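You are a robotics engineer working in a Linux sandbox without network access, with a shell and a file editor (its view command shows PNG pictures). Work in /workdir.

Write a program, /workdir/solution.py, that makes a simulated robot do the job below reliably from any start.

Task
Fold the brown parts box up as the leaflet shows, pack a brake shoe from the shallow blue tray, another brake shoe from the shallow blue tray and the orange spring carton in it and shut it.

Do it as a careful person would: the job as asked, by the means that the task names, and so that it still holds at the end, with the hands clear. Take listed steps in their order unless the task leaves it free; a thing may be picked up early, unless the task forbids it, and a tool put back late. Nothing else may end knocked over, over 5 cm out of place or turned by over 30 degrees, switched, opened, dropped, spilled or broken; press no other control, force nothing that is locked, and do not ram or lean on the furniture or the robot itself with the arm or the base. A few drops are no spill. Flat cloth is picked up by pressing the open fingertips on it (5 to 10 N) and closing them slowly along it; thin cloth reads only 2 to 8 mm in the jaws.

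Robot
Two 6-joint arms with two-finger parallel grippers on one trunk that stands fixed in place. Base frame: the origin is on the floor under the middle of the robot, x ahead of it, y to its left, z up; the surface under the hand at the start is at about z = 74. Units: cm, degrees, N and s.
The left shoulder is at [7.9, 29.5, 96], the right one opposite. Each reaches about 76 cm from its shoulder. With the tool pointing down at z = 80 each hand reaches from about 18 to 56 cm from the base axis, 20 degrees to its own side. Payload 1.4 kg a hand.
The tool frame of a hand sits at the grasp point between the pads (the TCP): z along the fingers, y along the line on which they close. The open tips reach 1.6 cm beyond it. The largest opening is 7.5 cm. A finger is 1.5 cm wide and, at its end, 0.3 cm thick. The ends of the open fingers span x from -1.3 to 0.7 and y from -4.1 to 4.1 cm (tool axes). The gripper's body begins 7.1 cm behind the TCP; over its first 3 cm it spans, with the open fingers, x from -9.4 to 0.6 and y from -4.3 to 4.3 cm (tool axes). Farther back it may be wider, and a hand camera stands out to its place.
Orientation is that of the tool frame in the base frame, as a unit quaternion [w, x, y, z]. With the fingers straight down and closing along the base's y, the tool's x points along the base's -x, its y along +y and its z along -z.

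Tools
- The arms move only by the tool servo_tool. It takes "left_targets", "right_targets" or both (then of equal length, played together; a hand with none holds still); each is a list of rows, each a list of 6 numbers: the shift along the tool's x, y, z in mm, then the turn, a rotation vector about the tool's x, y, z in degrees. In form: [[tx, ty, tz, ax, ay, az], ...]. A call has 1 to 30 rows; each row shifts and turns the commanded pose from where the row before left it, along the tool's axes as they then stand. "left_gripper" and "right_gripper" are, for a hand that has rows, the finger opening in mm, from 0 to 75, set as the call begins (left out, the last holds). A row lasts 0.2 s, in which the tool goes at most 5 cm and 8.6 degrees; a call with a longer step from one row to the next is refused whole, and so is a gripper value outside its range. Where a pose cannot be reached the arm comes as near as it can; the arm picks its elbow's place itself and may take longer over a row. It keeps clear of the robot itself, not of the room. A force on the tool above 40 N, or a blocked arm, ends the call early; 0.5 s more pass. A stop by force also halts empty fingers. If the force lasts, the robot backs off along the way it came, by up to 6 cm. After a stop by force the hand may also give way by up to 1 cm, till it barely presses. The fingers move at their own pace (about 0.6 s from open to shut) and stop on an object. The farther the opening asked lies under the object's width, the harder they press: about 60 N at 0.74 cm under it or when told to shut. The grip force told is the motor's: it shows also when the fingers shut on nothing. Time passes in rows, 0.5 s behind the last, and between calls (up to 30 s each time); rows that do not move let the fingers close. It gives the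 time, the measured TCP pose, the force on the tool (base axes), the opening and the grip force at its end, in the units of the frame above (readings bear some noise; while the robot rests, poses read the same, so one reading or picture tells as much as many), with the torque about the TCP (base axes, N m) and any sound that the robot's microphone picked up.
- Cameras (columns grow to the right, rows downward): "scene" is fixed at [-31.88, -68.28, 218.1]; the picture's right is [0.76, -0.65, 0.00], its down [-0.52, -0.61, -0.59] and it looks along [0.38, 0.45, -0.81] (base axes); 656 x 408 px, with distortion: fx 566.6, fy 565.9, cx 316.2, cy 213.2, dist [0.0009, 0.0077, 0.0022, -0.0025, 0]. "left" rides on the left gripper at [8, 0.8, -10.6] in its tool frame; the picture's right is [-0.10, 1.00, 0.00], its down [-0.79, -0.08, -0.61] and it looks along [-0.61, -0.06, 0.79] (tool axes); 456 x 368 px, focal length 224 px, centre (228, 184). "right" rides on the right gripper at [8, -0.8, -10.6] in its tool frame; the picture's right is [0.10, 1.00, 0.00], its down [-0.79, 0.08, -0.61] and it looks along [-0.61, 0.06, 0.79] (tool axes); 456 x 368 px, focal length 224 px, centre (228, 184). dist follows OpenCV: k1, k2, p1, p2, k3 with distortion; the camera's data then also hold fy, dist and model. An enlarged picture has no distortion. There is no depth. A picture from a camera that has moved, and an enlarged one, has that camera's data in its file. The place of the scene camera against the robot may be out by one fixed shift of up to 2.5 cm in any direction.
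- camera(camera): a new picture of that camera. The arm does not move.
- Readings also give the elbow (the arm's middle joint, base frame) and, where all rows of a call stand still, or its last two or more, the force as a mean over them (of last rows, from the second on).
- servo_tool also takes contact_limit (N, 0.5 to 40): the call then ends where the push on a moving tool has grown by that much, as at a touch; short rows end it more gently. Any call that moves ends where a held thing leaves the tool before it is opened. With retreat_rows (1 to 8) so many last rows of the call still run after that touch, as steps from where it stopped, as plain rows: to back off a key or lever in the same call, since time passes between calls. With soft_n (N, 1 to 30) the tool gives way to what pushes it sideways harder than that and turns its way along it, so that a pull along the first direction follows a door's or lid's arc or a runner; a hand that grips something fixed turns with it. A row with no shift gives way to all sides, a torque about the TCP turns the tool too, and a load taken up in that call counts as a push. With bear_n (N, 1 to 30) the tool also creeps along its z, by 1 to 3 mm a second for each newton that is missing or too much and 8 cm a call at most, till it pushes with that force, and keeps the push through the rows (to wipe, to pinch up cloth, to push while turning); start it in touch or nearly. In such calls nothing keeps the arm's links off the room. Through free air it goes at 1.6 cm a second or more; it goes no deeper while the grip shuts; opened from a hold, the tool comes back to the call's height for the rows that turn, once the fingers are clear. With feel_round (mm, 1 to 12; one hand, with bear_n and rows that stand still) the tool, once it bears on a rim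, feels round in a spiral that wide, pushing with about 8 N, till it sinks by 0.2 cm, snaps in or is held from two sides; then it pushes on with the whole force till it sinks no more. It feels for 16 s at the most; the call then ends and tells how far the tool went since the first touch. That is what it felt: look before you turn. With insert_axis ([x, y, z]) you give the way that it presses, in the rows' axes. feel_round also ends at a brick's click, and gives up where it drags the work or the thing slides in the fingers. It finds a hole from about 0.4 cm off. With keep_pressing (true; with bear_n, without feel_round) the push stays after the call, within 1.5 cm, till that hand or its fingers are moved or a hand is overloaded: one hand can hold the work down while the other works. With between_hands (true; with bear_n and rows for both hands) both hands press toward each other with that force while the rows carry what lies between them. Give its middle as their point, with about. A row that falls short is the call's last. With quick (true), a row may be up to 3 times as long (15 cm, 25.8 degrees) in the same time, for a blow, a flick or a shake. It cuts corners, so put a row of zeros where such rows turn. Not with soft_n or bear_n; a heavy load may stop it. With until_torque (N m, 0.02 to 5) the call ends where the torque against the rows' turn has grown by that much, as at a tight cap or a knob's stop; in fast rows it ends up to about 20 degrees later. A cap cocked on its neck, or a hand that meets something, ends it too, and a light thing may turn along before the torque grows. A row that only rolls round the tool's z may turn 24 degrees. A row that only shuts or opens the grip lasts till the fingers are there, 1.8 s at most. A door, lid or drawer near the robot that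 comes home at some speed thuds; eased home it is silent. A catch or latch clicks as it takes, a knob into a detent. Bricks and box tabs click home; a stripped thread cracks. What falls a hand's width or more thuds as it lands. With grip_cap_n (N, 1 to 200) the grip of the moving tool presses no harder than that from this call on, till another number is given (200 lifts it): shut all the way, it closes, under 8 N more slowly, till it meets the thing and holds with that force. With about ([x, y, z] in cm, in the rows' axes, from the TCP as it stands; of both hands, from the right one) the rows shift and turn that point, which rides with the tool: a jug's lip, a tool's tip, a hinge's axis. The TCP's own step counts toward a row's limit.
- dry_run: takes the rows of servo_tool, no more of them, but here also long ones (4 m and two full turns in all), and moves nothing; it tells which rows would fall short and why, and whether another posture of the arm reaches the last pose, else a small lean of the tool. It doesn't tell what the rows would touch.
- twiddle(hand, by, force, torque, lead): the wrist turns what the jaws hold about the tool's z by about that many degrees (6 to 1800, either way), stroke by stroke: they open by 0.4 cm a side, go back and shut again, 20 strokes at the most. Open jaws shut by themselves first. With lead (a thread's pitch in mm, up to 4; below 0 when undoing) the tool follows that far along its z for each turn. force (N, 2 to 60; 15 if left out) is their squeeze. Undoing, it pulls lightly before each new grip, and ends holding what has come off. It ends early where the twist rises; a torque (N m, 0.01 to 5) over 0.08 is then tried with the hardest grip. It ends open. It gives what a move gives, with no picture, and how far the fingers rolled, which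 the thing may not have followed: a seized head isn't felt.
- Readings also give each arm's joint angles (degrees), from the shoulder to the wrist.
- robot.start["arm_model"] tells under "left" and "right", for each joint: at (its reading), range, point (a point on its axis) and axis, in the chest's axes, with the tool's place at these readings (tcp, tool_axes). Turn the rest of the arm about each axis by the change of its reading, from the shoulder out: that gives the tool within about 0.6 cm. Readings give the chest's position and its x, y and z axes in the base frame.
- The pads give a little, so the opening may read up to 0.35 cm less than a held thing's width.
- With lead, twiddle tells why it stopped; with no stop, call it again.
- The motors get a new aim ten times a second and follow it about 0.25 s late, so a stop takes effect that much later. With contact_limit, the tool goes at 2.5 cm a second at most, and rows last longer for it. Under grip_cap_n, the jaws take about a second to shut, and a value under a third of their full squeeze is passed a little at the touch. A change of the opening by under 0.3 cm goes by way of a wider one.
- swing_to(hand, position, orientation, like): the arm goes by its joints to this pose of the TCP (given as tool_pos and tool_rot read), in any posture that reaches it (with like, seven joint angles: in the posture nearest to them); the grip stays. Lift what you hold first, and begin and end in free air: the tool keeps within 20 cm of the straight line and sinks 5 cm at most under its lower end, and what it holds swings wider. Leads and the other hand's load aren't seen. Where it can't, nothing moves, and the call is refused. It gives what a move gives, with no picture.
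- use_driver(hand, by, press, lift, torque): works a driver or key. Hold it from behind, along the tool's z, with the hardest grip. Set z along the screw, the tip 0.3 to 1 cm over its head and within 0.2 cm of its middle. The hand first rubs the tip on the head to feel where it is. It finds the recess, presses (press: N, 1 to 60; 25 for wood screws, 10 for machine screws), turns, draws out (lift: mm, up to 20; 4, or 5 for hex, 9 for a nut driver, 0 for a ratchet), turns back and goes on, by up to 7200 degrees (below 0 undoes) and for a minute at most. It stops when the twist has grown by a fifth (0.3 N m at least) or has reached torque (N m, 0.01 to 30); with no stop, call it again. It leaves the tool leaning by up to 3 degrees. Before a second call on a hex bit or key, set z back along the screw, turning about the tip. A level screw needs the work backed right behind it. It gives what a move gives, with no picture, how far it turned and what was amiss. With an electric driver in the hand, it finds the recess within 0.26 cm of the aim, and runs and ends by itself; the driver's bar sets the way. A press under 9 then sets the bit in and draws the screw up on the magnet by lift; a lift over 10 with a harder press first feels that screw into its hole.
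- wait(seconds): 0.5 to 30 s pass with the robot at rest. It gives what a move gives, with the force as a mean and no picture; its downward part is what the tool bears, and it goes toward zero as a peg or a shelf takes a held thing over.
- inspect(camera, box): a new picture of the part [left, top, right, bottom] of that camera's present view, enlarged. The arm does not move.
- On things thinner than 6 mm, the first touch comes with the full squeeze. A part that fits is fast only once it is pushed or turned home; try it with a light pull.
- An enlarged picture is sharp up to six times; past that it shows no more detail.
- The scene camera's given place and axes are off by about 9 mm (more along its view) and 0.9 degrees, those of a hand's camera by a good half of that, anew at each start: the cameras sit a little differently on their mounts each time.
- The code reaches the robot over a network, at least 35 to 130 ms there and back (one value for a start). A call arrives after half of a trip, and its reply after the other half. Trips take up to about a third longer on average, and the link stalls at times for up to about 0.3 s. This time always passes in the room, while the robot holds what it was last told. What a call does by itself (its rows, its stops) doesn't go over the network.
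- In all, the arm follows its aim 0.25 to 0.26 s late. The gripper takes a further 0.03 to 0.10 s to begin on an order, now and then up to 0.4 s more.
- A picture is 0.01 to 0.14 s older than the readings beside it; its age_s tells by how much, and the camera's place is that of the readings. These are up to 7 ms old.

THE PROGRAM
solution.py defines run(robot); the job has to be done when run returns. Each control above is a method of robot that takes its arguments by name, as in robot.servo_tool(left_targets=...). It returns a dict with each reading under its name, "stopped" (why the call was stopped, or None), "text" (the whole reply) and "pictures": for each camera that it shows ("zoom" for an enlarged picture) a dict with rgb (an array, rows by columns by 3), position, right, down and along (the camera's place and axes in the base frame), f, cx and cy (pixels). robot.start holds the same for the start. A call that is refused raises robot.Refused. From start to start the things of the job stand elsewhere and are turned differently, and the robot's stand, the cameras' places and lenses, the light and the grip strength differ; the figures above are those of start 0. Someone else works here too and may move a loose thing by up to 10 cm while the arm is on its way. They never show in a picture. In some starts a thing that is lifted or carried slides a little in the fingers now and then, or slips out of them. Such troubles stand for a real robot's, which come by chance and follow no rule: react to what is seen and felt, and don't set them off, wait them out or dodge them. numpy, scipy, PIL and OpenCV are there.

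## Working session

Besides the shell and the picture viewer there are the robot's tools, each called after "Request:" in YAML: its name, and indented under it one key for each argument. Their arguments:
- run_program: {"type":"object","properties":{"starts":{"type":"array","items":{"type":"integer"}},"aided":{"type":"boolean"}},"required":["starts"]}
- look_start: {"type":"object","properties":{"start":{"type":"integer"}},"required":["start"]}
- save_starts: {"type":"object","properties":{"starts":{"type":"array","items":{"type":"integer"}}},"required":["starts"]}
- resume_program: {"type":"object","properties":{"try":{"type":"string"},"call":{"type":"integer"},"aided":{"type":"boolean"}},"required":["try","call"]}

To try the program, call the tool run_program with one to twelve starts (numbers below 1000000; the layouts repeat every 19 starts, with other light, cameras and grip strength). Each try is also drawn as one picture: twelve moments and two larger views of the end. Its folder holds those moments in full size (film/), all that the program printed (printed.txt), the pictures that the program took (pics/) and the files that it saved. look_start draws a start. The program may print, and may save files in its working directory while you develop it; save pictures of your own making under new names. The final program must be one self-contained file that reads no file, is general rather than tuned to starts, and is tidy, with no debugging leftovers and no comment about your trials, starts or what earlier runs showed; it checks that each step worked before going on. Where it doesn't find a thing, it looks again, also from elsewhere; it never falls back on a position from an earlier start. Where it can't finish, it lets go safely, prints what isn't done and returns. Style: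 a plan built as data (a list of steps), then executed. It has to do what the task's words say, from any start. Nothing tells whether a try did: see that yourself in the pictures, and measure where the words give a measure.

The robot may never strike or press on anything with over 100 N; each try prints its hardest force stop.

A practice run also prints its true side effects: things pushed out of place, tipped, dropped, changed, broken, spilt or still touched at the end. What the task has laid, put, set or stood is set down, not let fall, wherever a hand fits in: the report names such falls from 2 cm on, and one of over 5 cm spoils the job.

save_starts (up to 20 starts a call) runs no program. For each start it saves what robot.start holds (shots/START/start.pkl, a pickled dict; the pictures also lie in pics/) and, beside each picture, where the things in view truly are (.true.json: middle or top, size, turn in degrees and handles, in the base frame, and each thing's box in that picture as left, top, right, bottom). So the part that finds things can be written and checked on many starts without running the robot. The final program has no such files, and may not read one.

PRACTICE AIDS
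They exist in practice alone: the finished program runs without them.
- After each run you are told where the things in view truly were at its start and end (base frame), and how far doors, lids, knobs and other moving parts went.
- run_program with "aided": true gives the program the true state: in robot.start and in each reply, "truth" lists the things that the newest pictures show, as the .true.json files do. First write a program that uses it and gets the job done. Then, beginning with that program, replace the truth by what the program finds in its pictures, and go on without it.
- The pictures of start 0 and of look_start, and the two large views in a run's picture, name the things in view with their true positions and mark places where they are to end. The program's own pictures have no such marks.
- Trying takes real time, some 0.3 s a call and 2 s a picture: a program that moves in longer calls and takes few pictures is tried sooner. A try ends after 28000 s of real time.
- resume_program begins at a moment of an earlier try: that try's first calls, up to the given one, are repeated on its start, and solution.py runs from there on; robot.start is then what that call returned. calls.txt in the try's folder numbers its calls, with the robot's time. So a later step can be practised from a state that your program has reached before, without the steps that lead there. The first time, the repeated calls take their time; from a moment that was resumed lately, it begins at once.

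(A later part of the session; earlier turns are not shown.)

Request:
run_program:
  starts: [113,114,115,116,117,118,119,120,121,122,123,124]

```text
start 113: the program ran to its end; ended at 1217 s after 614 calls; force stops 2, the hardest at 40 N; side effects: none; picture: runs/102_start113/film.png
truly, at the start (base frame, cm): brown parts box middle [40.8, 26.2, 74.1], turned 1.0 degrees; brake shoe middle [54.9, -7.6, 75.4], turned 88.0 degrees; brown parts box inside top [40.8, 26.4, 74.3], turned 1.0 degrees; brake shoe middle [45.4, -7.9, 75.4], turned 95.0 degrees; orange spring carton middle [64.3, -7.3, 75.4], turned 88.0 degrees; brown parts box left side middle [28.6, 25.9, 74.1], turned to 0.0 degrees (shut 90.0, open 0.0); green t-shirt middle [40.5, -43.3, 79.3], its own corners (two of the hem, then the upper outer ends) [[47.1, -42.4, 74.6], [45.9, -39.8, 74.5], [49.2, -43.5, 74.5], [42.7, -32.7, 79.8]], the middle of its top edge [37.3, -39.6, 84.7], 11% lying open; brown parts box left front ear middle [28.9, 14.2, 74.1], turned to -0.0 degrees (shut 90.0, open 0.0); brown parts box front wall middle [41.1, 14.5, 74.1], turned to -0.0 degrees (shut 90.0, open 0.0); brown parts box left back ear middle [28.3, 37.6, 74.1], turned to 0.0 degrees (shut 90.0, open 0.0); brown parts box wall top middle [41.2, 11.6, 74.1], turned to -0.0 degrees (shut 90.0, open 0.0); brown parts box back wall middle [40.5, 38.0, 74.1], turned to -0.0 degrees (shut 90.0, open 0.0); brown parts box inner wall middle [41.3, 8.8, 74.1], turned to -0.0 degrees (shut 90.0, open 0.0); brown parts box right side middle [53.0, 26.5, 74.1], turned to 0.0 degrees (shut 90.0, open 0.0); brown parts box right front ear middle [53.3, 14.8, 74.1], turned to -0.0 degrees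 (shut 90.0, open 0.0); brown parts box left lid wing middle [29.0, 49.2, 74.1], turned to 0.0 degrees (shut 90.0, open 0.0)
truly, at the end (base frame, cm): brown parts box middle [33.9, 14.1, 74.1], turned -3.0 degrees; brown parts box inside top [33.9, 14.3, 74.3], turned -3.0 degrees; brown parts box back wall middle [34.3, 23.4, 76.7], turned to 87.6 degrees (shut 90.0, open 0.0); brown parts box lid middle [33.9, 14.8, 78.9], turned to 94.5 degrees (shut 90.0, open 0.0); brown parts box left lid wing middle [24.7, 15.0, 76.9], turned to 89.8 degrees (shut 90.0, open 0.0); brown parts box right side middle [43.5, 13.7, 76.7], turned to 89.6 degrees (shut 90.0, open 0.0); brown parts box left side middle [24.2, 14.6, 76.7], turned to 89.6 degrees (shut 90.0, open 0.0); brown parts box wall top middle [33.5, 5.3, 79.3], turned to 86.4 degrees (shut 90.0, open 0.0); brown parts box front wall middle [33.4, 4.9, 76.7], turned to 89.5 degrees (shut 90.0, open 0.0); brown parts box inner wall middle [33.5, 5.6, 76.8], turned to 93.2 degrees (shut 90.0, open 0.0); brown parts box left front ear middle [26.7, 5.6, 76.7], turned to 89.6 degrees (shut 90.0, open 0.0); brown parts box right front ear middle [40.2, 5.0, 76.7], turned to 89.6 degrees (shut 90.0, open 0.0); shallow blue tray middle [54.8, -7.6, 74.5], turned 92.0 degrees; green t-shirt middle [40.5, -43.3, 79.3], its own corners (two of the hem, then the upper outer ends) [[47.1, -42.4, 74.6], [45.9, -39.8, 74.5], [49.2, -43.5, 74.5], [42.7, -32.7, 79.8]], the middle of its top edge [37.3, -39.6, 84.7], 11% lying open; box leaflet middle [72.6, 30.6, 87.3], turned -83.0 degrees; large white tub middle [53.5, -44.0, 78.2], turned -90.0 degrees
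truly, parts that move: brown parts box left side turns from 90 (shut) to 0 (open) degrees: 0 at the start, 0 to 150.4 on the way, 89.6 at the end; brown parts box left front ear turns from 90 (shut) to 0 (open) degrees: -0 at the start, -37.7 to 133.3 on the way, 89.6 at the end; brown parts box front wall turns from 90 (shut) to 0 (open) degrees: -0 at the start, -4.7 to 90.6 on the way, 89.5 at the end; brown parts box left back ear turns from 90 (shut) to 0 (open) degrees: 0 at the start, -38.1 to 147 on the way, 89.6 at the end; brown parts box wall top turns from 90 (shut) to 0 (open) degrees: -0 at the start, -0.6 to 87.5 on the way, 86.4 at the end; brown parts box back wall turns from 90 (shut) to 0 (open) degrees: -0 at the start, -1.8 to 90.5 on the way, 87.6 at the end; brown parts box inner wall turns from 90 (shut) to 0 (open) degrees: -0 at the start, -0 to 124.4 on the way, 93.2 at the end; brown parts box right side turns from 90 (shut) to 0 (open) degrees: 0 at the start, 0 to 153.1 on the way, 89.6 at the end
fold up the left side: the left arm was halted: stopped in row 1 (left hand): the force on the tool passed its limit at 40 N (the readings are from after the stop); the commanded pose is now the measured one
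fold up the left wing: the left arm was halted: stopped in row 1 (left hand): the force on the tool passed its limit at 40 N (the readings are from after the stop); the commanded pose is now the measured one
The box is folded, packed and shut.

start 114: the program ran to its end; ended at 1169 s after 618 calls; force stops 1, the hardest at 40 N; side effects: none; picture: runs/102_start114/film.png
truly, at the start (base frame, cm): brown parts box middle [37.0, 21.1, 74.1], turned 15.0 degrees; brake shoe middle [42.2, -13.0, 75.4], turned -86.0 degrees; brown parts box inside top [37.0, 21.2, 74.3], turned 15.0 degrees; brake shoe middle [32.7, -13.1, 75.4], turned -93.0 degrees; orange spring carton middle [23.2, -13.2, 75.4], turned -93.0 degrees; green t-shirt middle [30.6, -48.3, 79.3], its own corners (two of the hem, then the upper outer ends) [[37.1, -47.4, 74.6], [35.9, -44.8, 74.5], [39.2, -48.5, 74.5], [32.7, -37.6, 79.8]], the middle of its top edge [27.3, -44.6, 84.7], 11% lying open; brown parts box back wall middle [34.1, 32.4, 74.1], turned to -0.0 degrees (shut 90.0, open 0.0); brown parts box right side middle [48.9, 24.1, 74.1], turned to 0.0 degrees (shut 90.0, open 0.0); brown parts box front wall middle [40.0, 9.7, 74.1], turned to -0.0 degrees (shut 90.0, open 0.0); brown parts box left side middle [25.2, 18.0, 74.1], turned to 0.0 degrees (shut 90.0, open 0.0); brown parts box wall top middle [40.7, 6.9, 74.1], turned to -0.0 degrees (shut 90.0, open 0.0); brown parts box right back ear middle [45.9, 35.4, 74.1], turned to 0.0 degrees (shut 90.0, open 0.0); brown parts box right front ear middle [51.8, 12.8, 74.1], turned to -0.0 degrees (shut 90.0, open 0.0); brown parts box left back ear middle [22.3, 29.3, 74.1], turned to 0.0 degrees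 (shut 90.0, open 0.0); brown parts box left front ear middle [28.2, 6.6, 74.1], turned to -0.0 degrees (shut 90.0, open 0.0); brown parts box inner wall middle [41.4, 4.2, 74.1], turned to -0.0 degrees (shut 90.0, open 0.0)
truly, at the end (base frame, cm): brown parts box middle [35.1, 14.3, 74.1], turned -3.0 degrees; brown parts box inside top [35.2, 14.5, 74.3], turned -3.0 degrees; brown parts box back wall middle [35.7, 23.6, 76.7], turned to 87.6 degrees (shut 90.0, open 0.0); brown parts box lid middle [35.2, 15.0, 78.9], turned to 94.5 degrees (shut 90.0, open 0.0); shallow blue tray middle [32.7, -13.1, 74.5], turned -89.0 degrees; brown parts box left lid wing middle [26.0, 15.3, 76.9], turned to 89.3 degrees (shut 90.0, open 0.0); brown parts box left side middle [25.5, 14.9, 76.7], turned to 89.6 degrees (shut 90.0, open 0.0); brown parts box right side middle [44.8, 13.8, 76.7], turned to 89.6 degrees (shut 90.0, open 0.0); brown parts box wall top middle [34.6, 5.5, 79.3], turned to 86.5 degrees (shut 90.0, open 0.0); brown parts box front wall middle [34.6, 5.2, 76.7], turned to 89.4 degrees (shut 90.0, open 0.0); brown parts box inner wall middle [34.6, 5.9, 76.8], turned to 92.7 degrees (shut 90.0, open 0.0); brown parts box left front ear middle [27.9, 5.9, 76.7], turned to 89.6 degrees (shut 90.0, open 0.0); brown parts box lid flap middle [34.7, 6.3, 76.5], turned to 85.2 degrees (shut 90.0, open 0.0); brown parts box right front ear middle [41.3, 5.1, 76.7], turned to 89.6 degrees (shut 90.0, open 0.0); box leaflet middle [64.9, 11.4, 87.3], turned -78.0 degrees; green t-shirt middle [30.6, -48.3, 79.3], its own corners (two of the hem, then the upper outer ends) [[37.1, -47.4, 74.6], [35.9, -44.8, 74.5], [39.2, -48.5, 74.5], [32.7, -37.6, 79.8]],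 the middle of its top edge [27.3, -44.6, 84.7], 11% lying open
truly, parts that move: brown parts box back wall turns from 90 (shut) to 0 (open) degrees: -0 at the start, -1 to 90.5 on the way, 87.6 at the end; brown parts box right side turns from 90 (shut) to 0 (open) degrees: 0 at the start, 0 to 153 on the way, 89.6 at the end; brown parts box front wall turns from 90 (shut) to 0 (open) degrees: -0 at the start, -1.1 to 90.6 on the way, 89.4 at the end; brown parts box left side turns from 90 (shut) to 0 (open) degrees: 0 at the start, 0 to 150.3 on the way, 89.6 at the end; brown parts box wall top turns from 90 (shut) to 0 (open) degrees: -0 at the start, -0.7 to 87.6 on the way, 86.5 at the end; brown parts box right back ear turns from 90 (shut) to 0 (open) degrees: 0 at the start, -48.1 to 148.4 on the way, 89.5 at the end; brown parts box right front ear turns from 90 (shut) to 0 (open) degrees: -0 at the start, -47.7 to 147.1 on the way, 89.6 at the end; brown parts box left back ear turns from 90 (shut) to 0 (open) degrees: 0 at the start, -37.8 to 147.8 on the way, 89.6 at the end
fold up the left side: the left arm was halted: stopped in row 1 (left hand): the force on the tool passed its limit at 40 N (the readings are from after the stop); the commanded pose is now the measured one
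The box is folded, packed and shut.

start 115: the program ran to its end; ended at 1412 s after 729 calls; force stops 0; side effects: none; picture: runs/102_start115/film.png
truly, at the start (base frame, cm): brown parts box middle [30.0, 16.0, 74.1], turned -7.0 degrees; brake shoe middle [42.9, -17.6, 75.4], turned -99.0 degrees; brown parts box inside top [30.1, 16.2, 74.3], turned -7.0 degrees; brake shoe middle [33.6, -15.6, 75.4], turned -106.0 degrees; orange spring carton middle [24.4, -13.6, 75.4], turned -106.0 degrees; brown parts box front wall middle [28.6, 4.4, 74.1], turned to -0.0 degrees (shut 90.0, open 0.0); brown parts box wall top middle [28.3, 1.5, 74.1], turned to -0.0 degrees (shut 90.0, open 0.0); brown parts box right side middle [42.2, 14.5, 74.1], turned to 0.0 degrees (shut 90.0, open 0.0); brown parts box right front ear middle [40.7, 2.9, 74.1], turned to -0.0 degrees (shut 90.0, open 0.0); brown parts box inner wall middle [27.9, -1.3, 74.1], turned to -0.0 degrees (shut 90.0, open 0.0); brown parts box left side middle [17.9, 17.5, 74.1], turned to 0.0 degrees (shut 90.0, open 0.0); brown parts box left front ear middle [16.5, 5.9, 74.1], turned to -0.0 degrees (shut 90.0, open 0.0); brown parts box back wall middle [31.5, 27.7, 74.1], turned to -0.0 degrees (shut 90.0, open 0.0); shallow blue tray middle [33.7, -15.6, 74.5], turned -102.0 degrees; brown parts box right back ear middle [43.6, 26.1, 74.1], turned to 0.0 degrees (shut 90.0, open 0.0); brown parts box left back ear middle [19.4, 29.1, 74.1], turned to 0.0 degrees (shut 90.0, open 0.0)
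truly, at the end (base frame, cm): brown parts box middle [33.9, 14.0, 74.1], turned -3.0 degrees; brown parts box inside top [33.9, 14.1, 74.3], turned -3.0 degrees; brown parts box back wall middle [34.3, 23.2, 76.7], turned to 87.7 degrees (shut 90.0, open 0.0); brown parts box lid middle [33.9, 14.7, 78.9], turned to 94.5 degrees (shut 90.0, open 0.0); shallow blue tray middle [33.7, -15.6, 74.5], turned -102.0 degrees; brown parts box left lid wing middle [24.7, 14.9, 76.9], turned to 89.2 degrees (shut 90.0, open 0.0); brown parts box left side middle [24.2, 14.5, 76.7], turned to 89.6 degrees (shut 90.0, open 0.0); brown parts box right side middle [43.5, 13.5, 76.7], turned to 89.6 degrees (shut 90.0, open 0.0); brown parts box wall top middle [33.4, 5.1, 79.3], turned to 87.5 degrees (shut 90.0, open 0.0); brown parts box front wall middle [33.4, 4.8, 76.7], turned to 89.4 degrees (shut 90.0, open 0.0); brown parts box inner wall middle [33.4, 5.5, 76.8], turned to 91.7 degrees (shut 90.0, open 0.0); brown parts box left front ear middle [26.7, 5.5, 76.7], turned to 89.6 degrees (shut 90.0, open 0.0); brown parts box right front ear middle [40.1, 4.8, 76.7], turned to 89.6 degrees (shut 90.0, open 0.0); box leaflet middle [68.5, 8.7, 87.3], turned -96.0 degrees; green t-shirt middle [30.5, -53.3, 79.3], its own corners (two of the hem, then the upper outer ends) [[37.1, -52.4, 74.6], [35.9, -49.8, 74.5], [39.2, -53.5, 74.5], [32.7, -42.7, 79.8]], the middle of its top edge [27.3, -49.6, 84.7], 11% lying open
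truly, parts that move: brown parts box front wall turns from 90 (shut) to 0 (open) degrees: -0 at the start, -1.5 to 90.6 on the way, 89.4 at the end; brown parts box wall top turns from 90 (shut) to 0 (open) degrees: -0 at the start, -0.5 to 89.6 on the way, 87.5 at the end; brown parts box right side turns from 90 (shut) to 0 (open) degrees: 0 at the start, 0 to 153.3 on the way, 89.6 at the end; brown parts box right front ear turns from 90 (shut) to 0 (open) degrees: -0 at the start, -48.7 to 147.7 on the way, 89.6 at the end; brown parts box inner wall turns from 90 (shut) to 0 (open) degrees: -0 at the start, -0 to 127.6 on the way, 91.7 at the end; brown parts box left side turns from 90 (shut) to 0 (open) degrees: 0 at the start, 0 to 150.7 on the way, 89.6 at the end; brown parts box left front ear turns from 90 (shut) to 0 (open) degrees: -0 at the start, -38.7 to 134.8 on the way, 89.6 at the end; brown parts box back wall turns from 90 (shut) to 0 (open) degrees: -0 at the start, -0.7 to 90.5 on the way, 87.7 at the end
The box is folded, packed and shut.

start 116: the program ran to its end; ended at 1275 s after 666 calls; force stops 0; side effects: none; picture: runs/102_start116/film.png
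truly, at the start (base frame, cm): brown parts box middle [38.5, 23.3, 74.1], turned 3.0 degrees; brake shoe middle [33.9, -11.4, 75.4], turned -106.0 degrees; brown parts box inside top [38.5, 23.4, 74.3], turned 3.0 degrees; brake shoe middle [43.2, -13.3, 75.4], turned -99.0 degrees; orange spring carton middle [24.6, -9.4, 75.4], turned -106.0 degrees; brown parts box left side middle [26.4, 22.6, 74.1], turned to 0.0 degrees (shut 90.0, open 0.0); brown parts box front wall middle [39.2, 11.6, 74.1], turned to -0.0 degrees (shut 90.0, open 0.0); brown parts box left front ear middle [27.0, 10.8, 74.1], turned to -0.0 degrees (shut 90.0, open 0.0); brown parts box wall top middle [39.4, 8.7, 74.1], turned to -0.0 degrees (shut 90.0, open 0.0); brown parts box inner wall middle [39.6, 5.9, 74.1], turned to -0.0 degrees (shut 90.0, open 0.0); brown parts box back wall middle [37.9, 35.0, 74.1], turned to -0.0 degrees (shut 90.0, open 0.0); brown parts box left back ear middle [25.7, 34.2, 74.1], turned to 0.0 degrees (shut 90.0, open 0.0); brown parts box right side middle [50.7, 24.0, 74.1], turned to 0.0 degrees (shut 90.0, open 0.0); brown parts box right front ear middle [51.4, 12.2, 74.1], turned to -0.0 degrees (shut 90.0, open 0.0); shallow blue tray middle [33.9, -11.4, 74.5], turned -102.0 degrees; brown parts box right back ear middle [50.1, 35.6, 74.1], turned to 0.0 degrees (shut 90.0, open 0.0)
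truly, at the end (base frame, cm): brown parts box middle [34.5, 14.3, 74.1], turned -4.0 degrees; brown parts box inside top [34.5, 14.5, 74.3], turned -4.0 degrees; brown parts box back wall middle [35.1, 23.5, 76.7], turned to 87.6 degrees (shut 90.0, open 0.0); brown parts box lid middle [34.5, 15.0, 78.9], turned to 94.5 degrees (shut 90.0, open 0.0); shallow blue tray middle [33.9, -11.4, 74.5], turned -102.0 degrees; brown parts box left lid wing middle [25.3, 15.3, 76.9], turned to 89.7 degrees (shut 90.0, open 0.0); brown parts box left side middle [24.9, 14.9, 76.7], turned to 89.6 degrees (shut 90.0, open 0.0); brown parts box right side middle [44.1, 13.7, 76.7], turned to 89.6 degrees (shut 90.0, open 0.0); brown parts box wall top middle [33.9, 5.5, 79.3], turned to 86.2 degrees (shut 90.0, open 0.0); brown parts box front wall middle [33.9, 5.1, 76.7], turned to 89.5 degrees (shut 90.0, open 0.0); brown parts box inner wall middle [34.0, 5.8, 76.8], turned to 93.1 degrees (shut 90.0, open 0.0); brown parts box left front ear middle [27.2, 5.9, 76.7], turned to 89.6 degrees (shut 90.0, open 0.0); box leaflet middle [67.6, 16.0, 87.3], turned -99.0 degrees; green t-shirt middle [30.6, -48.3, 79.3], its own corners (two of the hem, then the upper outer ends) [[37.1, -47.4, 74.6], [35.9, -44.8, 74.5], [39.2, -48.5, 74.5], [32.7, -37.6, 79.8]], the middle of its top edge [27.3, -44.6, 84.7], 11% lying open; large white tub middle [43.5, -49.0, 78.2], turned -90.0 degrees
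truly, parts that move: brown parts box left side turns from 90 (shut) to 0 (open) degrees: 0 at the start, 0 to 150.5 on the way, 89.6 at the end; brown parts box front wall turns from 90 (shut) to 0 (open) degrees: -0 at the start, -0.9 to 90.6 on the way, 89.5 at the end; brown parts box left front ear turns from 90 (shut) to 0 (open) degrees: -0 at the start, -38 to 134.1 on the way, 89.6 at the end; brown parts box wall top turns from 90 (shut) to 0 (open) degrees: -0 at the start, -0.5 to 88 on the way, 86.2 at the end; brown parts box inner wall turns from 90 (shut) to 0 (open) degrees: -0 at the start, -0.1 to 124.7 on the way, 93.1 at the end; brown parts box back wall turns from 90 (shut) to 0 (open) degrees: -0 at the start, -0.7 to 90.5 on the way, 87.6 at the end; brown parts box left back ear turns from 90 (shut) to 0 (open) degrees: 0 at the start, -38.5 to 147.2 on the way, 89.6 at the end; brown parts box right side turns from 90 (shut) to 0 (open) degrees: 0 at the start, 0 to 153.2 on the way, 89.6 at the end
The box is folded, packed and shut.

start 117: the program ran to its end; ended at 1257 s after 628 calls; force stops 0; side effects: none; picture: runs/102_start117/film.png
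truly, at the start (base frame, cm): brown parts box middle [34.9, 12.5, 74.1], turned -13.0 degrees; brake shoe middle [39.2, -22.7, 75.4], turned -96.0 degrees; brown parts box inside top [35.0, 12.6, 74.3], turned -13.0 degrees; brake shoe middle [48.7, -23.0, 75.4], turned -89.0 degrees; orange spring carton middle [29.7, -22.3, 75.4], turned -96.0 degrees; brown parts box front wall middle [32.2, 1.1, 74.1], turned to -0.0 degrees (shut 90.0, open 0.0); shallow blue tray middle [39.2, -22.7, 74.5], turned -92.0 degrees; brown parts box left front ear middle [20.3, 3.9, 74.1], turned to -0.0 degrees (shut 90.0, open 0.0); brown parts box wall top middle [31.6, -1.7, 74.1], turned to -0.0 degrees (shut 90.0, open 0.0); brown parts box inner wall middle [30.9, -4.5, 74.1], turned to -0.0 degrees (shut 90.0, open 0.0); brown parts box left side middle [23.0, 15.3, 74.1], turned to 0.0 degrees (shut 90.0, open 0.0); brown parts box right front ear middle [44.1, -1.8, 74.1], turned to -0.0 degrees (shut 90.0, open 0.0); brown parts box right side middle [46.8, 9.7, 74.1], turned to 0.0 degrees (shut 90.0, open 0.0); brown parts box back wall middle [37.6, 23.9, 74.1], turned to -0.0 degrees (shut 90.0, open 0.0); brown parts box left back ear middle [25.8, 26.7, 74.1], turned to 0.0 degrees (shut 90.0, open 0.0); brown parts box right back ear middle [49.5, 21.0, 74.1], turned to 0.0 degrees (shut 90.0, open 0.0)
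truly, at the end (base frame, cm): brown parts box middle [35.0, 13.9, 74.1], turned -4.0 degrees; brown parts box inside top [35.0, 14.1, 74.3], turned -4.0 degrees; brown parts box back wall middle [35.6, 23.2, 76.7], turned to 87.7 degrees (shut 90.0, open 0.0); brown parts box lid middle [35.1, 14.6, 78.9], turned to 94.5 degrees (shut 90.0, open 0.0); brown parts box left lid wing middle [25.9, 15.0, 76.9], turned to 89.5 degrees (shut 90.0, open 0.0); shallow blue tray middle [39.2, -22.7, 74.5], turned -92.0 degrees; brown parts box right side middle [44.7, 13.3, 76.7], turned to 89.6 degrees (shut 90.0, open 0.0); brown parts box left side middle [25.4, 14.5, 76.7], turned to 89.6 degrees (shut 90.0, open 0.0); brown parts box wall top middle [34.5, 5.1, 79.3], turned to 84.7 degrees (shut 90.0, open 0.0); brown parts box front wall middle [34.5, 4.8, 76.7], turned to 89.5 degrees (shut 90.0, open 0.0); brown parts box inner wall middle [34.5, 5.5, 76.8], turned to 94.4 degrees (shut 90.0, open 0.0); brown parts box left front ear middle [27.8, 5.5, 76.7], turned to 89.6 degrees (shut 90.0, open 0.0); box leaflet middle [68.7, 18.8, 87.3], turned -81.0 degrees
truly, parts that move: brown parts box front wall turns from 90 (shut) to 0 (open) degrees: -0 at the start, -2.5 to 90.6 on the way, 89.5 at the end; brown parts box left front ear turns from 90 (shut) to 0 (open) degrees: -0 at the start, -35.8 to 133.9 on the way, 89.6 at the end; brown parts box wall top turns from 90 (shut) to 0 (open) degrees: -0 at the start, -0.6 to 85.5 on the way, 84.7 at the end; brown parts box inner wall turns from 90 (shut) to 0 (open) degrees: -0 at the start, -0 to 127.3 on the way, 94.4 at the end; brown parts box left side turns from 90 (shut) to 0 (open) degrees: 0 at the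 start, 0 to 150 on the way, 89.6 at the end; brown parts box right front ear turns from 90 (shut) to 0 (open) degrees: -0 at the start, -49.3 to 147.9 on the way, 89.6 at the end; brown parts box right side turns from 90 (shut) to 0 (open) degrees: 0 at the start, 0 to 153.4 on the way, 89.6 at the end; brown parts box back wall turns from 90 (shut) to 0 (open) degrees: -0 at the start, -1.8 to 90.5 on the way, 87.7 at the end
The box is folded, packed and shut.

start 118: the program ran to its end; ended at 1219 s after 624 calls; force stops 0; side effects: none; picture: runs/102_start118/film.png
truly, at the start (base frame, cm): brown parts box middle [35.9, 16.4, 74.1], turned -12.0 degrees; brake shoe middle [27.2, -23.4, 75.4], turned 88.0 degrees; brown parts box inside top [36.0, 16.6, 74.3], turned -12.0 degrees; brake shoe middle [36.7, -24.3, 75.4], turned 81.0 degrees; orange spring carton middle [46.1, -25.1, 75.4], turned 81.0 degrees; brown parts box front wall middle [33.6, 4.9, 74.1], turned to -0.0 degrees (shut 90.0, open 0.0); brown parts box wall top middle [33.0, 2.1, 74.1], turned to -0.0 degrees (shut 90.0, open 0.0); brown parts box left side middle [24.0, 18.9, 74.1], turned to 0.0 degrees (shut 90.0, open 0.0); brown parts box left front ear middle [21.6, 7.4, 74.1], turned to -0.0 degrees (shut 90.0, open 0.0); brown parts box inner wall middle [32.4, -0.7, 74.1], turned to -0.0 degrees (shut 90.0, open 0.0); brown parts box right side middle [47.9, 13.9, 74.1], turned to 0.0 degrees (shut 90.0, open 0.0); brown parts box right front ear middle [45.5, 2.4, 74.1], turned to -0.0 degrees (shut 90.0, open 0.0); brown parts box back wall middle [38.3, 27.9, 74.1], turned to -0.0 degrees (shut 90.0, open 0.0); brown parts box left back ear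 middle [26.4, 30.3, 74.1], turned to 0.0 degrees (shut 90.0, open 0.0); shallow blue tray middle [36.6, -24.3, 74.5], turned 85.0 degrees; brown parts box right back ear middle [50.2, 25.4, 74.1], turned to 0.0 degrees (shut 90.0, open 0.0)
truly, at the end (base frame, cm): brown parts box middle [34.9, 13.6, 74.1], turned -4.0 degrees; brown parts box inside top [34.9, 13.7, 74.3], turned -4.0 degrees; brown parts box back wall middle [35.5, 22.8, 76.7], turned to 87.7 degrees (shut 90.0, open 0.0); brown parts box lid middle [34.9, 14.3, 78.9], turned to 94.5 degrees (shut 90.0, open 0.0); brown parts box left lid wing middle [25.7, 14.6, 76.9], turned to 89.2 degrees (shut 90.0, open 0.0); shallow blue tray middle [36.6, -24.3, 74.5], turned 85.0 degrees; brown parts box left side middle [25.2, 14.2, 76.7], turned to 89.6 degrees (shut 90.0, open 0.0); brown parts box right side middle [44.5, 12.9, 76.7], turned to 89.6 degrees (shut 90.0, open 0.0); brown parts box wall top middle [34.2, 4.7, 79.3], turned to 83.0 degrees (shut 90.0, open 0.0); brown parts box front wall middle [34.2, 4.4, 76.7], turned to 89.5 degrees (shut 90.0, open 0.0); brown parts box inner wall middle [34.3, 5.1, 76.8], turned to 96.1 degrees (shut 90.0, open 0.0); brown parts box left front ear middle [27.5, 5.2, 76.7], turned to 89.6 degrees (shut 90.0, open 0.0); box leaflet middle [64.6, 7.6, 87.3], turned -92.0 degrees; green t-shirt middle [30.5, -53.3, 79.3], its own corners (two of the hem, then the upper outer ends) [[37.1, -52.4, 74.6], [35.9, -49.8, 74.5], [39.2, -53.5, 74.5], [32.7, -42.7, 79.8]], the middle of its top edge [27.3, -49.6, 84.7], 11% lying open
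truly, parts that move: brown parts box front wall turns from 90 (shut) to 0 (open) degrees: -0 at the start, -1.9 to 90.6 on the way, 89.5 at the end; brown parts box wall top turns from 90 (shut) to 0 (open) degrees: -0 at the start, -0.6 to 83.8 on the way, 83 at the end; brown parts box left side turns from 90 (shut) to 0 (open) degrees: 0 at the start, 0 to 149.8 on the way, 89.6 at the end; brown parts box left front ear turns from 90 (shut) to 0 (open) degrees: -0 at the start, -35.2 to 135.4 on the way, 89.6 at the end; brown parts box inner wall turns from 90 (shut) to 0 (open) degrees: -0 at the start, -0 to 126.2 on the way, 96.1 at the end; brown parts box right side turns from 90 (shut) to 0 (open) degrees: 0 at the start, 0 to 153 on the way, 89.6 at the end; brown parts box right front ear turns from 90 (shut) to 0 (open) degrees: -0 at the start, -47.7 to 147.8 on the way, 89.6 at the end; brown parts box back wall turns from 90 (shut) to 0 (open) degrees: -0 at the start, -1.5 to 90.5 on the way, 87.7 at the end
The box is folded, packed and shut.

start 119: the program ran to its end; ended at 1253 s after 644 calls; force stops 0; side effects: none; picture: runs/102_start119/film.png
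truly, at the start (base frame, cm): brown parts box middle [27.2, 23.4, 74.1], turned -19.0 degrees; brake shoe middle [32.3, -13.5, 75.4], turned 70.0 degrees; brown parts box inside top [27.3, 23.6, 74.3], turned -19.0 degrees; brake shoe middle [41.0, -17.2, 75.4], turned 63.0 degrees; orange spring carton middle [49.8, -20.9, 75.4], turned 63.0 degrees; shallow blue tray middle [41.0, -17.2, 74.5], turned 67.0 degrees; brown parts box right side middle [38.8, 19.5, 74.1], turned to 0.0 degrees (shut 90.0, open 0.0); brown parts box back wall middle [31.0, 34.5, 74.1], turned to -0.0 degrees (shut 90.0, open 0.0); brown parts box right back ear middle [42.5, 30.6, 74.1], turned to 0.0 degrees (shut 90.0, open 0.0); brown parts box front wall middle [23.5, 12.3, 74.1], turned to -0.0 degrees (shut 90.0, open 0.0); brown parts box right front ear middle [35.0, 8.4, 74.1], turned to -0.0 degrees (shut 90.0, open 0.0); brown parts box wall top middle [22.6, 9.6, 74.1], turned to -0.0 degrees (shut 90.0, open 0.0); brown parts box left side middle [15.6, 27.3, 74.1], turned to 0.0 degrees (shut 90.0, open 0.0); brown parts box inner wall middle [21.6, 6.9, 74.1], turned to 0.0 degrees (shut 90.0, open 0.0); brown parts box left back ear middle [19.4, 38.4, 74.1], turned to 0.0 degrees (shut 90.0, open 0.0); brown parts box lid middle [34.5, 45.2, 74.1], turned to 0.0 degrees (shut 90.0, open 0.0)
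truly, at the end (base frame, cm): brown parts box middle [33.9, 14.4, 74.1], turned -2.0 degrees; brown parts box inside top [33.9, 14.5, 74.3], turned -2.0 degrees; brown parts box back wall middle [34.2, 23.6, 76.7], turned to 87.6 degrees (shut 90.0, open 0.0); brown parts box lid middle [33.9, 15.1, 78.9], turned to 94.5 degrees (shut 90.0, open 0.0); shallow blue tray middle [41.0, -17.2, 74.5], turned 67.0 degrees; brown parts box left lid wing middle [24.7, 15.2, 76.9], turned to 89.4 degrees (shut 90.0, open 0.0); brown parts box right side middle [43.5, 14.0, 76.7], turned to 89.6 degrees (shut 90.0, open 0.0); brown parts box left side middle [24.2, 14.7, 76.7], turned to 89.6 degrees (shut 90.0, open 0.0); brown parts box wall top middle [33.5, 5.5, 79.3], turned to 87.8 degrees (shut 90.0, open 0.0); brown parts box front wall middle [33.5, 5.2, 76.7], turned to 89.4 degrees (shut 90.0, open 0.0); brown parts box inner wall middle [33.6, 5.9, 76.8], turned to 91.4 degrees (shut 90.0, open 0.0); brown parts box left front ear middle [26.8, 5.8, 76.7], turned to 89.6 degrees (shut 90.0, open 0.0); brown parts box right front ear middle [40.3, 5.3, 76.7], turned to 89.6 degrees (shut 90.0, open 0.0); box leaflet middle [67.2, 21.2, 87.3], turned -95.0 degrees; green t-shirt middle [30.5, -48.3, 79.3], its own corners (two of the hem, then the upper outer ends) [[37.1, -47.4, 74.6], [35.9, -44.8, 74.5], [39.2, -48.5, 74.5], [32.7, -37.7, 79.8]], the middle of its top edge [27.3, -44.6, 84.7], 11% lying open; large white tub middle [43.5, -49.0, 78.2], turned -90.0 degrees
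truly, parts that move: brown parts box right side turns from 90 (shut) to 0 (open) degrees: 0 at the start, 0 to 153.2 on the way, 89.6 at the end; brown parts box back wall turns from 90 (shut) to 0 (open) degrees: -0 at the start, -1.9 to 90.5 on the way, 87.6 at the end; brown parts box right back ear turns from 90 (shut) to 0 (open) degrees: 0 at the start, -48.7 to 147.6 on the way, 89.5 at the end; brown parts box front wall turns from 90 (shut) to 0 (open) degrees: -0 at the start, -3 to 90.6 on the way, 89.4 at the end; brown parts box right front ear turns from 90 (shut) to 0 (open) degrees: -0 at the start, -48.2 to 147.5 on the way, 89.6 at the end; brown parts box wall top turns from 90 (shut) to 0 (open) degrees: -0 at the start, -0.9 to 90.1 on the way, 87.8 at the end; brown parts box left side turns from 90 (shut) to 0 (open) degrees: 0 at the start, 0 to 150.3 on the way, 89.6 at the end; brown parts box inner wall turns from 90 (shut) to 0 (open) degrees: 0 at the start, 0 to 123.4 on the way, 91.4 at the end
The box is folded, packed and shut.

start 120: the program ran to its end; ended at 1220 s after 634 calls; force stops 0; side effects: none; picture: runs/102_start120/film.png
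truly, at the start (base frame, cm): brown parts box middle [35.8, 14.8, 74.1], turned 21.0 degrees; brake shoe middle [31.6, -23.0, 75.4], turned -96.0 degrees; brown parts box inside top [35.7, 15.0, 74.3], turned 21.0 degrees; brake shoe middle [41.1, -23.3, 75.4], turned -89.0 degrees; orange spring carton middle [22.2, -22.6, 75.4], turned -96.0 degrees; brown parts box left side middle [24.4, 10.5, 74.1], turned to 0.0 degrees (shut 90.0, open 0.0); brown parts box front wall middle [40.0, 3.9, 74.1], turned to -0.0 degrees (shut 90.0, open 0.0); brown parts box left front ear middle [28.6, -0.5, 74.1], turned to -0.0 degrees (shut 90.0, open 0.0); brown parts box wall top middle [41.0, 1.2, 74.1], turned to -0.0 degrees (shut 90.0, open 0.0); shallow blue tray middle [31.7, -23.0, 74.5], turned -92.0 degrees; brown parts box inner wall middle [42.0, -1.5, 74.1], turned to -0.0 degrees (shut 90.0, open 0.0); brown parts box back wall middle [31.6, 25.8, 74.1], turned to -0.0 degrees (shut 90.0, open 0.0); brown parts box left back ear middle [20.2, 21.4, 74.1], turned to 0.0 degrees (shut 90.0, open 0.0); brown parts box right side middle [47.2, 19.2, 74.1], turned to 0.0 degrees (shut 90.0, open 0.0); brown parts box right front ear middle [51.4, 8.2, 74.1], turned to -0.0 degrees (shut 90.0, open 0.0); brown parts box right back ear middle [43.0, 30.1, 74.1], turned to 0.0 degrees (shut 90.0, open 0.0)
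truly, at the end (base frame, cm): brown parts box middle [34.5, 14.8, 74.1], turned -3.0 degrees; brown parts box inside top [34.5, 15.0, 74.3], turned -3.0 degrees; brown parts box back wall middle [34.9, 24.0, 76.7], turned to 87.7 degrees (shut 90.0, open 0.0); brown parts box lid middle [34.5, 15.5, 78.9], turned to 94.5 degrees (shut 90.0, open 0.0); shallow blue tray middle [31.6, -23.0, 74.5], turned -92.0 degrees; brown parts box left side middle [24.9, 15.2, 76.7], turned to 89.6 degrees (shut 90.0, open 0.0); brown parts box right side middle [44.2, 14.4, 76.7], turned to 89.6 degrees (shut 90.0, open 0.0); brown parts box wall top middle [34.1, 5.9, 79.3], turned to 87.9 degrees (shut 90.0, open 0.0); brown parts box front wall middle [34.1, 5.6, 76.7], turned to 89.4 degrees (shut 90.0, open 0.0); brown parts box inner wall middle [34.1, 6.3, 76.8], turned to 91.2 degrees (shut 90.0, open 0.0); brown parts box left front ear middle [27.4, 6.3, 76.7], turned to 89.6 degrees (shut 90.0, open 0.0); brown parts box right front ear middle [40.8, 5.7, 76.7], turned to 89.6 degrees (shut 90.0, open 0.0); box leaflet middle [68.7, 7.1, 87.3], turned -83.0 degrees
truly, parts that move: brown parts box left side turns from 90 (shut) to 0 (open) degrees: 0 at the start, 0 to 149.7 on the way, 89.6 at the end; brown parts box front wall turns from 90 (shut) to 0 (open) degrees: -0 at the start, -1.6 to 90.6 on the way, 89.4 at the end; brown parts box left front ear turns from 90 (shut) to 0 (open) degrees: -0 at the start, -34.7 to 134.4 on the way, 89.6 at the end; brown parts box wall top turns from 90 (shut) to 0 (open) degrees: -0 at the start, -0.8 to 89.5 on the way, 87.9 at the end; brown parts box inner wall turns from 90 (shut) to 0 (open) degrees: -0 at the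 start, -0 to 128.1 on the way, 91.2 at the end; brown parts box back wall turns from 90 (shut) to 0 (open) degrees: -0 at the start, -1.2 to 90.5 on the way, 87.7 at the end; brown parts box left back ear turns from 90 (shut) to 0 (open) degrees: 0 at the start, -35.2 to 147.6 on the way, 89.6 at the end; brown parts box right side turns from 90 (shut) to 0 (open) degrees: 0 at the start, 0 to 152.8 on the way, 89.6 at the end
The box is folded, packed and shut.

start 121: the program ran to its end; ended at 1209 s after 604 calls; force stops 0; side effects: none; picture: runs/102_start121/film.png
truly, at the start (base frame, cm): brown parts box middle [30.8, 20.2, 74.1], turned 7.0 degrees; brake shoe middle [37.7, -17.6, 75.4], turned -86.0 degrees; brown parts box inside top [30.8, 20.4, 74.3], turned 7.0 degrees; brake shoe middle [47.1, -16.2, 75.4], turned -79.0 degrees; orange spring carton middle [28.4, -18.9, 75.4], turned -86.0 degrees; shallow blue tray middle [37.8, -17.6, 74.5], turned -82.0 degrees; brown parts box inner wall middle [33.1, 2.9, 74.1], turned to -0.0 degrees (shut 90.0, open 0.0); brown parts box wall top middle [32.8, 5.7, 74.1], turned to -0.0 degrees (shut 90.0, open 0.0); brown parts box front wall middle [32.4, 8.6, 74.1], turned to -0.0 degrees (shut 90.0, open 0.0); brown parts box left side middle [18.7, 18.6, 74.1], turned to 0.0 degrees (shut 90.0, open 0.0); brown parts box left front ear middle [20.3, 7.0, 74.1], turned to -0.0 degrees (shut 90.0, open 0.0); brown parts box right side middle [43.0, 21.8, 74.1], turned to 0.0 degrees (shut 90.0, open 0.0); brown parts box back wall middle [29.3, 31.9, 74.1], turned to -0.0 degrees (shut 90.0, open 0.0); brown parts box right front ear middle [44.5, 10.2, 74.1], turned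 to -0.0 degrees (shut 90.0, open 0.0); brown parts box right back ear middle [41.4, 33.4, 74.1], turned to 0.0 degrees (shut 90.0, open 0.0); brown parts box lid middle [27.9, 43.0, 74.1], turned to 0.0 degrees (shut 90.0, open 0.0)
truly, at the end (base frame, cm): brown parts box middle [34.4, 14.7, 74.1], turned -2.0 degrees; brake shoe middle [36.8, -18.1, 75.4], turned -86.0 degrees; brown parts box inside top [34.4, 14.9, 74.3], turned -2.0 degrees; brake shoe middle [47.1, -16.2, 75.4], turned -79.0 degrees; orange spring carton middle [28.3, -19.0, 75.4], turned -86.0 degrees; brown parts box lid flap middle [35.4, 41.6, 89.9], turned to 51.3 degrees (shut 90.0, open 0.0); shallow blue tray middle [37.7, -17.6, 74.5], turned -82.0 degrees; brown parts box lid middle [35.1, 34.8, 82.5], turned to 0.9 degrees (shut 90.0, open 0.0); brown parts box left lid wing middle [25.9, 34.2, 84.3], turned to 89.3 degrees (shut 90.0, open 0.0); brown parts box right lid wing middle [44.3, 33.5, 84.3], turned to 90.1 degrees (shut 90.0, open 0.0); brown parts box wall top middle [34.0, 5.9, 79.3], turned to 83.5 degrees (shut 90.0, open 0.0); brown parts box front wall middle [34.0, 5.5, 76.7], turned to 89.5 degrees (shut 90.0, open 0.0); brown parts box inner wall middle [34.0, 6.2, 76.8], turned to 95.7 degrees (shut 90.0, open 0.0); brown parts box left front ear middle [27.2, 6.1, 76.8], turned to 89.6 degrees (shut 90.0, open 0.0); brown parts box back wall middle [34.8, 25.9, 75.7], turned to 36.8 degrees (shut 90.0, open 0.0); brown parts box right side middle [44.0, 14.3, 76.7], turned to 89.2 degrees (shut 90.0, open 0.0)
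truly, parts that move: brown parts box inner wall turns from 90 (shut) to 0 (open) degrees: -0 at the start, -0.1 to 125.1 on the way, 95.7 at the end; brown parts box wall top turns from 90 (shut) to 0 (open) degrees: -0 at the start, -0.8 to 83.9 on the way, 83.5 at the end; brown parts box front wall turns from 90 (shut) to 0 (open) degrees: -0 at the start, -3 to 90.6 on the way, 89.5 at the end; brown parts box left side turns from 90 (shut) to 0 (open) degrees: 0 at the start, 0 to 150 on the way, 88.9 at the end; brown parts box left front ear turns from 90 (shut) to 0 (open) degrees: -0 at the start, -35.9 to 133.3 on the way, 89.6 at the end; brown parts box right side turns from 90 (shut) to 0 (open) degrees: 0 at the start, 0 to 153.2 on the way, 89.2 at the end; brown parts box back wall turns from 90 (shut) to 0 (open) degrees: -0 at the start, -0.3 to 90.5 on the way, 36.8 at the end; brown parts box right front ear turns from 90 (shut) to 0 (open) degrees: -0 at the start, -48.4 to 147.5 on the way, 89.6 at the end
pack a brake shoe: the box does not look as it should
pack a brake shoe: the box does not look as it should
pack a brake shoe: the box does not look as it should
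pack a brake shoe: the box does not look as it should
Not done: pack a brake shoe; pack another brake shoe; pack the spring carton; shut the lid

start 122: the program ran to its end; ended at 1232 s after 641 calls; force stops 0; side effects: none; picture: runs/102_start122/film.png
truly, at the start (base frame, cm): brown parts box middle [37.4, 15.0, 74.1], turned 16.0 degrees; brake shoe middle [49.1, -21.3, 75.4], turned -85.0 degrees; brown parts box inside top [37.4, 15.2, 74.3], turned 16.0 degrees; brake shoe middle [58.5, -19.8, 75.4], turned -78.0 degrees; orange spring carton middle [39.7, -22.7, 75.4], turned -85.0 degrees; brown parts box left side middle [25.7, 11.6, 74.1], turned to 0.0 degrees (shut 90.0, open 0.0); shallow blue tray middle [49.1, -21.3, 74.5], turned -81.0 degrees; brown parts box left back ear middle [22.4, 22.8, 74.1], turned to 0.0 degrees (shut 90.0, open 0.0); brown parts box back wall middle [34.1, 26.3, 74.1], turned to -0.0 degrees (shut 90.0, open 0.0); brown parts box left front ear middle [29.0, 0.3, 74.1], turned to -0.0 degrees (shut 90.0, open 0.0); brown parts box front wall middle [40.7, 3.8, 74.1], turned to -0.0 degrees (shut 90.0, open 0.0); brown parts box wall top middle [41.5, 1.0, 74.1], turned to -0.0 degrees (shut 90.0, open 0.0); brown parts box right side middle [49.1, 18.5, 74.1], turned to 0.0 degrees (shut 90.0, open 0.0); brown parts box inner wall middle [42.3, -1.7, 74.1], turned to -0.0 degrees (shut 90.0, open 0.0); brown parts box right back ear middle [45.8, 29.7, 74.1], turned to 0.0 degrees (shut 90.0, open 0.0); brown parts box right front ear middle [52.4, 7.2, 74.1], turned to -0.0 degrees (shut 90.0, open 0.0)
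truly, at the end (base frame, cm): brown parts box middle [34.7, 13.6, 74.1], turned -3.0 degrees; brown parts box inside top [34.7, 13.8, 74.3], turned -3.0 degrees; brown parts box back wall middle [35.2, 22.9, 76.7], turned to 87.7 degrees (shut 90.0, open 0.0); brown parts box lid middle [34.8, 14.3, 78.9], turned to 94.5 degrees (shut 90.0, open 0.0); brown parts box left lid wing middle [25.5, 14.6, 76.9], turned to 89.2 degrees (shut 90.0, open 0.0); brown parts box right side middle [44.4, 13.1, 76.7], turned to 89.6 degrees (shut 90.0, open 0.0); brown parts box left side middle [25.1, 14.1, 76.7], turned to 89.6 degrees (shut 90.0, open 0.0); brown parts box wall top middle [34.2, 4.8, 79.3], turned to 83.5 degrees (shut 90.0, open 0.0); brown parts box front wall middle [34.2, 4.4, 76.7], turned to 89.5 degrees (shut 90.0, open 0.0); brown parts box inner wall middle [34.3, 5.1, 76.8], turned to 95.6 degrees (shut 90.0, open 0.0); brown parts box left front ear middle [27.5, 5.1, 76.7], turned to 89.6 degrees (shut 90.0, open 0.0); brown parts box right front ear middle [41.0, 4.4, 76.7], turned to 89.6 degrees (shut 90.0, open 0.0); shallow blue tray middle [49.1, -21.2, 74.5], turned -81.0 degrees; box leaflet middle [68.2, 18.1, 87.3], turned -79.0 degrees
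truly, parts that move: brown parts box left side turns from 90 (shut) to 0 (open) degrees: 0 at the start, 0 to 150.2 on the way, 89.6 at the end; brown parts box left back ear turns from 90 (shut) to 0 (open) degrees: 0 at the start, -37.3 to 147.2 on the way, 89.7 at the end; brown parts box back wall turns from 90 (shut) to 0 (open) degrees: -0 at the start, -1.7 to 90.5 on the way, 87.7 at the end; brown parts box left front ear turns from 90 (shut) to 0 (open) degrees: -0 at the start, -36.8 to 133.6 on the way, 89.6 at the end; brown parts box front wall turns from 90 (shut) to 0 (open) degrees: -0 at the start, -0.6 to 90.6 on the way, 89.5 at the end; brown parts box wall top turns from 90 (shut) to 0 (open) degrees: -0 at the start, -0.6 to 84.3 on the way, 83.5 at the end; brown parts box right side turns from 90 (shut) to 0 (open) degrees: 0 at the start, 0 to 152.7 on the way, 89.6 at the end; brown parts box inner wall turns from 90 (shut) to 0 (open) degrees: -0 at the start, -0 to 124.6 on the way, 95.6 at the end
The box is folded, packed and shut.

start 123: the program ran to its end; ended at 1299 s after 670 calls; force stops 3, the hardest at 40 N; side effects: none; picture: runs/102_start123/film.png
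truly, at the start (base frame, cm): brown parts box middle [33.6, 25.7, 74.1], turned 12.0 degrees; brake shoe middle [45.1, -12.4, 75.4], turned -81.0 degrees; brown parts box inside top [33.6, 25.8, 74.3], turned 12.0 degrees; brake shoe middle [35.7, -13.4, 75.4], turned -88.0 degrees; green t-shirt middle [30.6, -48.3, 79.3], its own corners (two of the hem, then the upper outer ends) [[37.1, -47.4, 74.6], [35.9, -44.8, 74.5], [39.2, -48.5, 74.5], [32.7, -37.6, 79.8]], the middle of its top edge [27.3, -44.6, 84.7], 11% lying open; large white tub middle [43.5, -49.0, 78.2], turned -90.0 degrees; brown parts box right side middle [45.5, 28.3, 74.1], turned to 0.0 degrees (shut 90.0, open 0.0); brown parts box front wall middle [36.1, 14.2, 74.1], turned to -0.0 degrees (shut 90.0, open 0.0); red t-shirt middle [54.4, -48.4, 79.3], its own corners (two of the hem, then the upper outer ends) [[53.4, -41.9, 74.6], [50.8, -43.1, 74.5], [54.5, -39.8, 74.5], [43.7, -46.3, 79.8]], the middle of its top edge [50.7, -51.7, 84.7], 11% lying open; brown parts box right front ear middle [48.1, 16.8, 74.1], turned to -0.0 degrees (shut 90.0, open 0.0); brown parts box wall top middle [36.8, 11.4, 74.1], turned to -0.0 degrees (shut 90.0, open 0.0); box leaflet middle [59.8, 29.8, 87.3], turned -89.0 degrees; brown parts box back wall middle [31.1, 37.1, 74.1], turned to -0.0 degrees (shut 90.0, open 0.0); brown parts box inner wall middle [37.4, 8.6, 74.1], turned to -0.0 degrees (shut 90.0, open 0.0); brown parts box right back ear middle [43.0, 39.7, 74.1], turned to 0.0 degrees (shut 90.0, open 0.0); brown parts box left side middle [21.7, 23.0, 74.1], turned to 0.0 degrees (shut 90.0, open 0.0)
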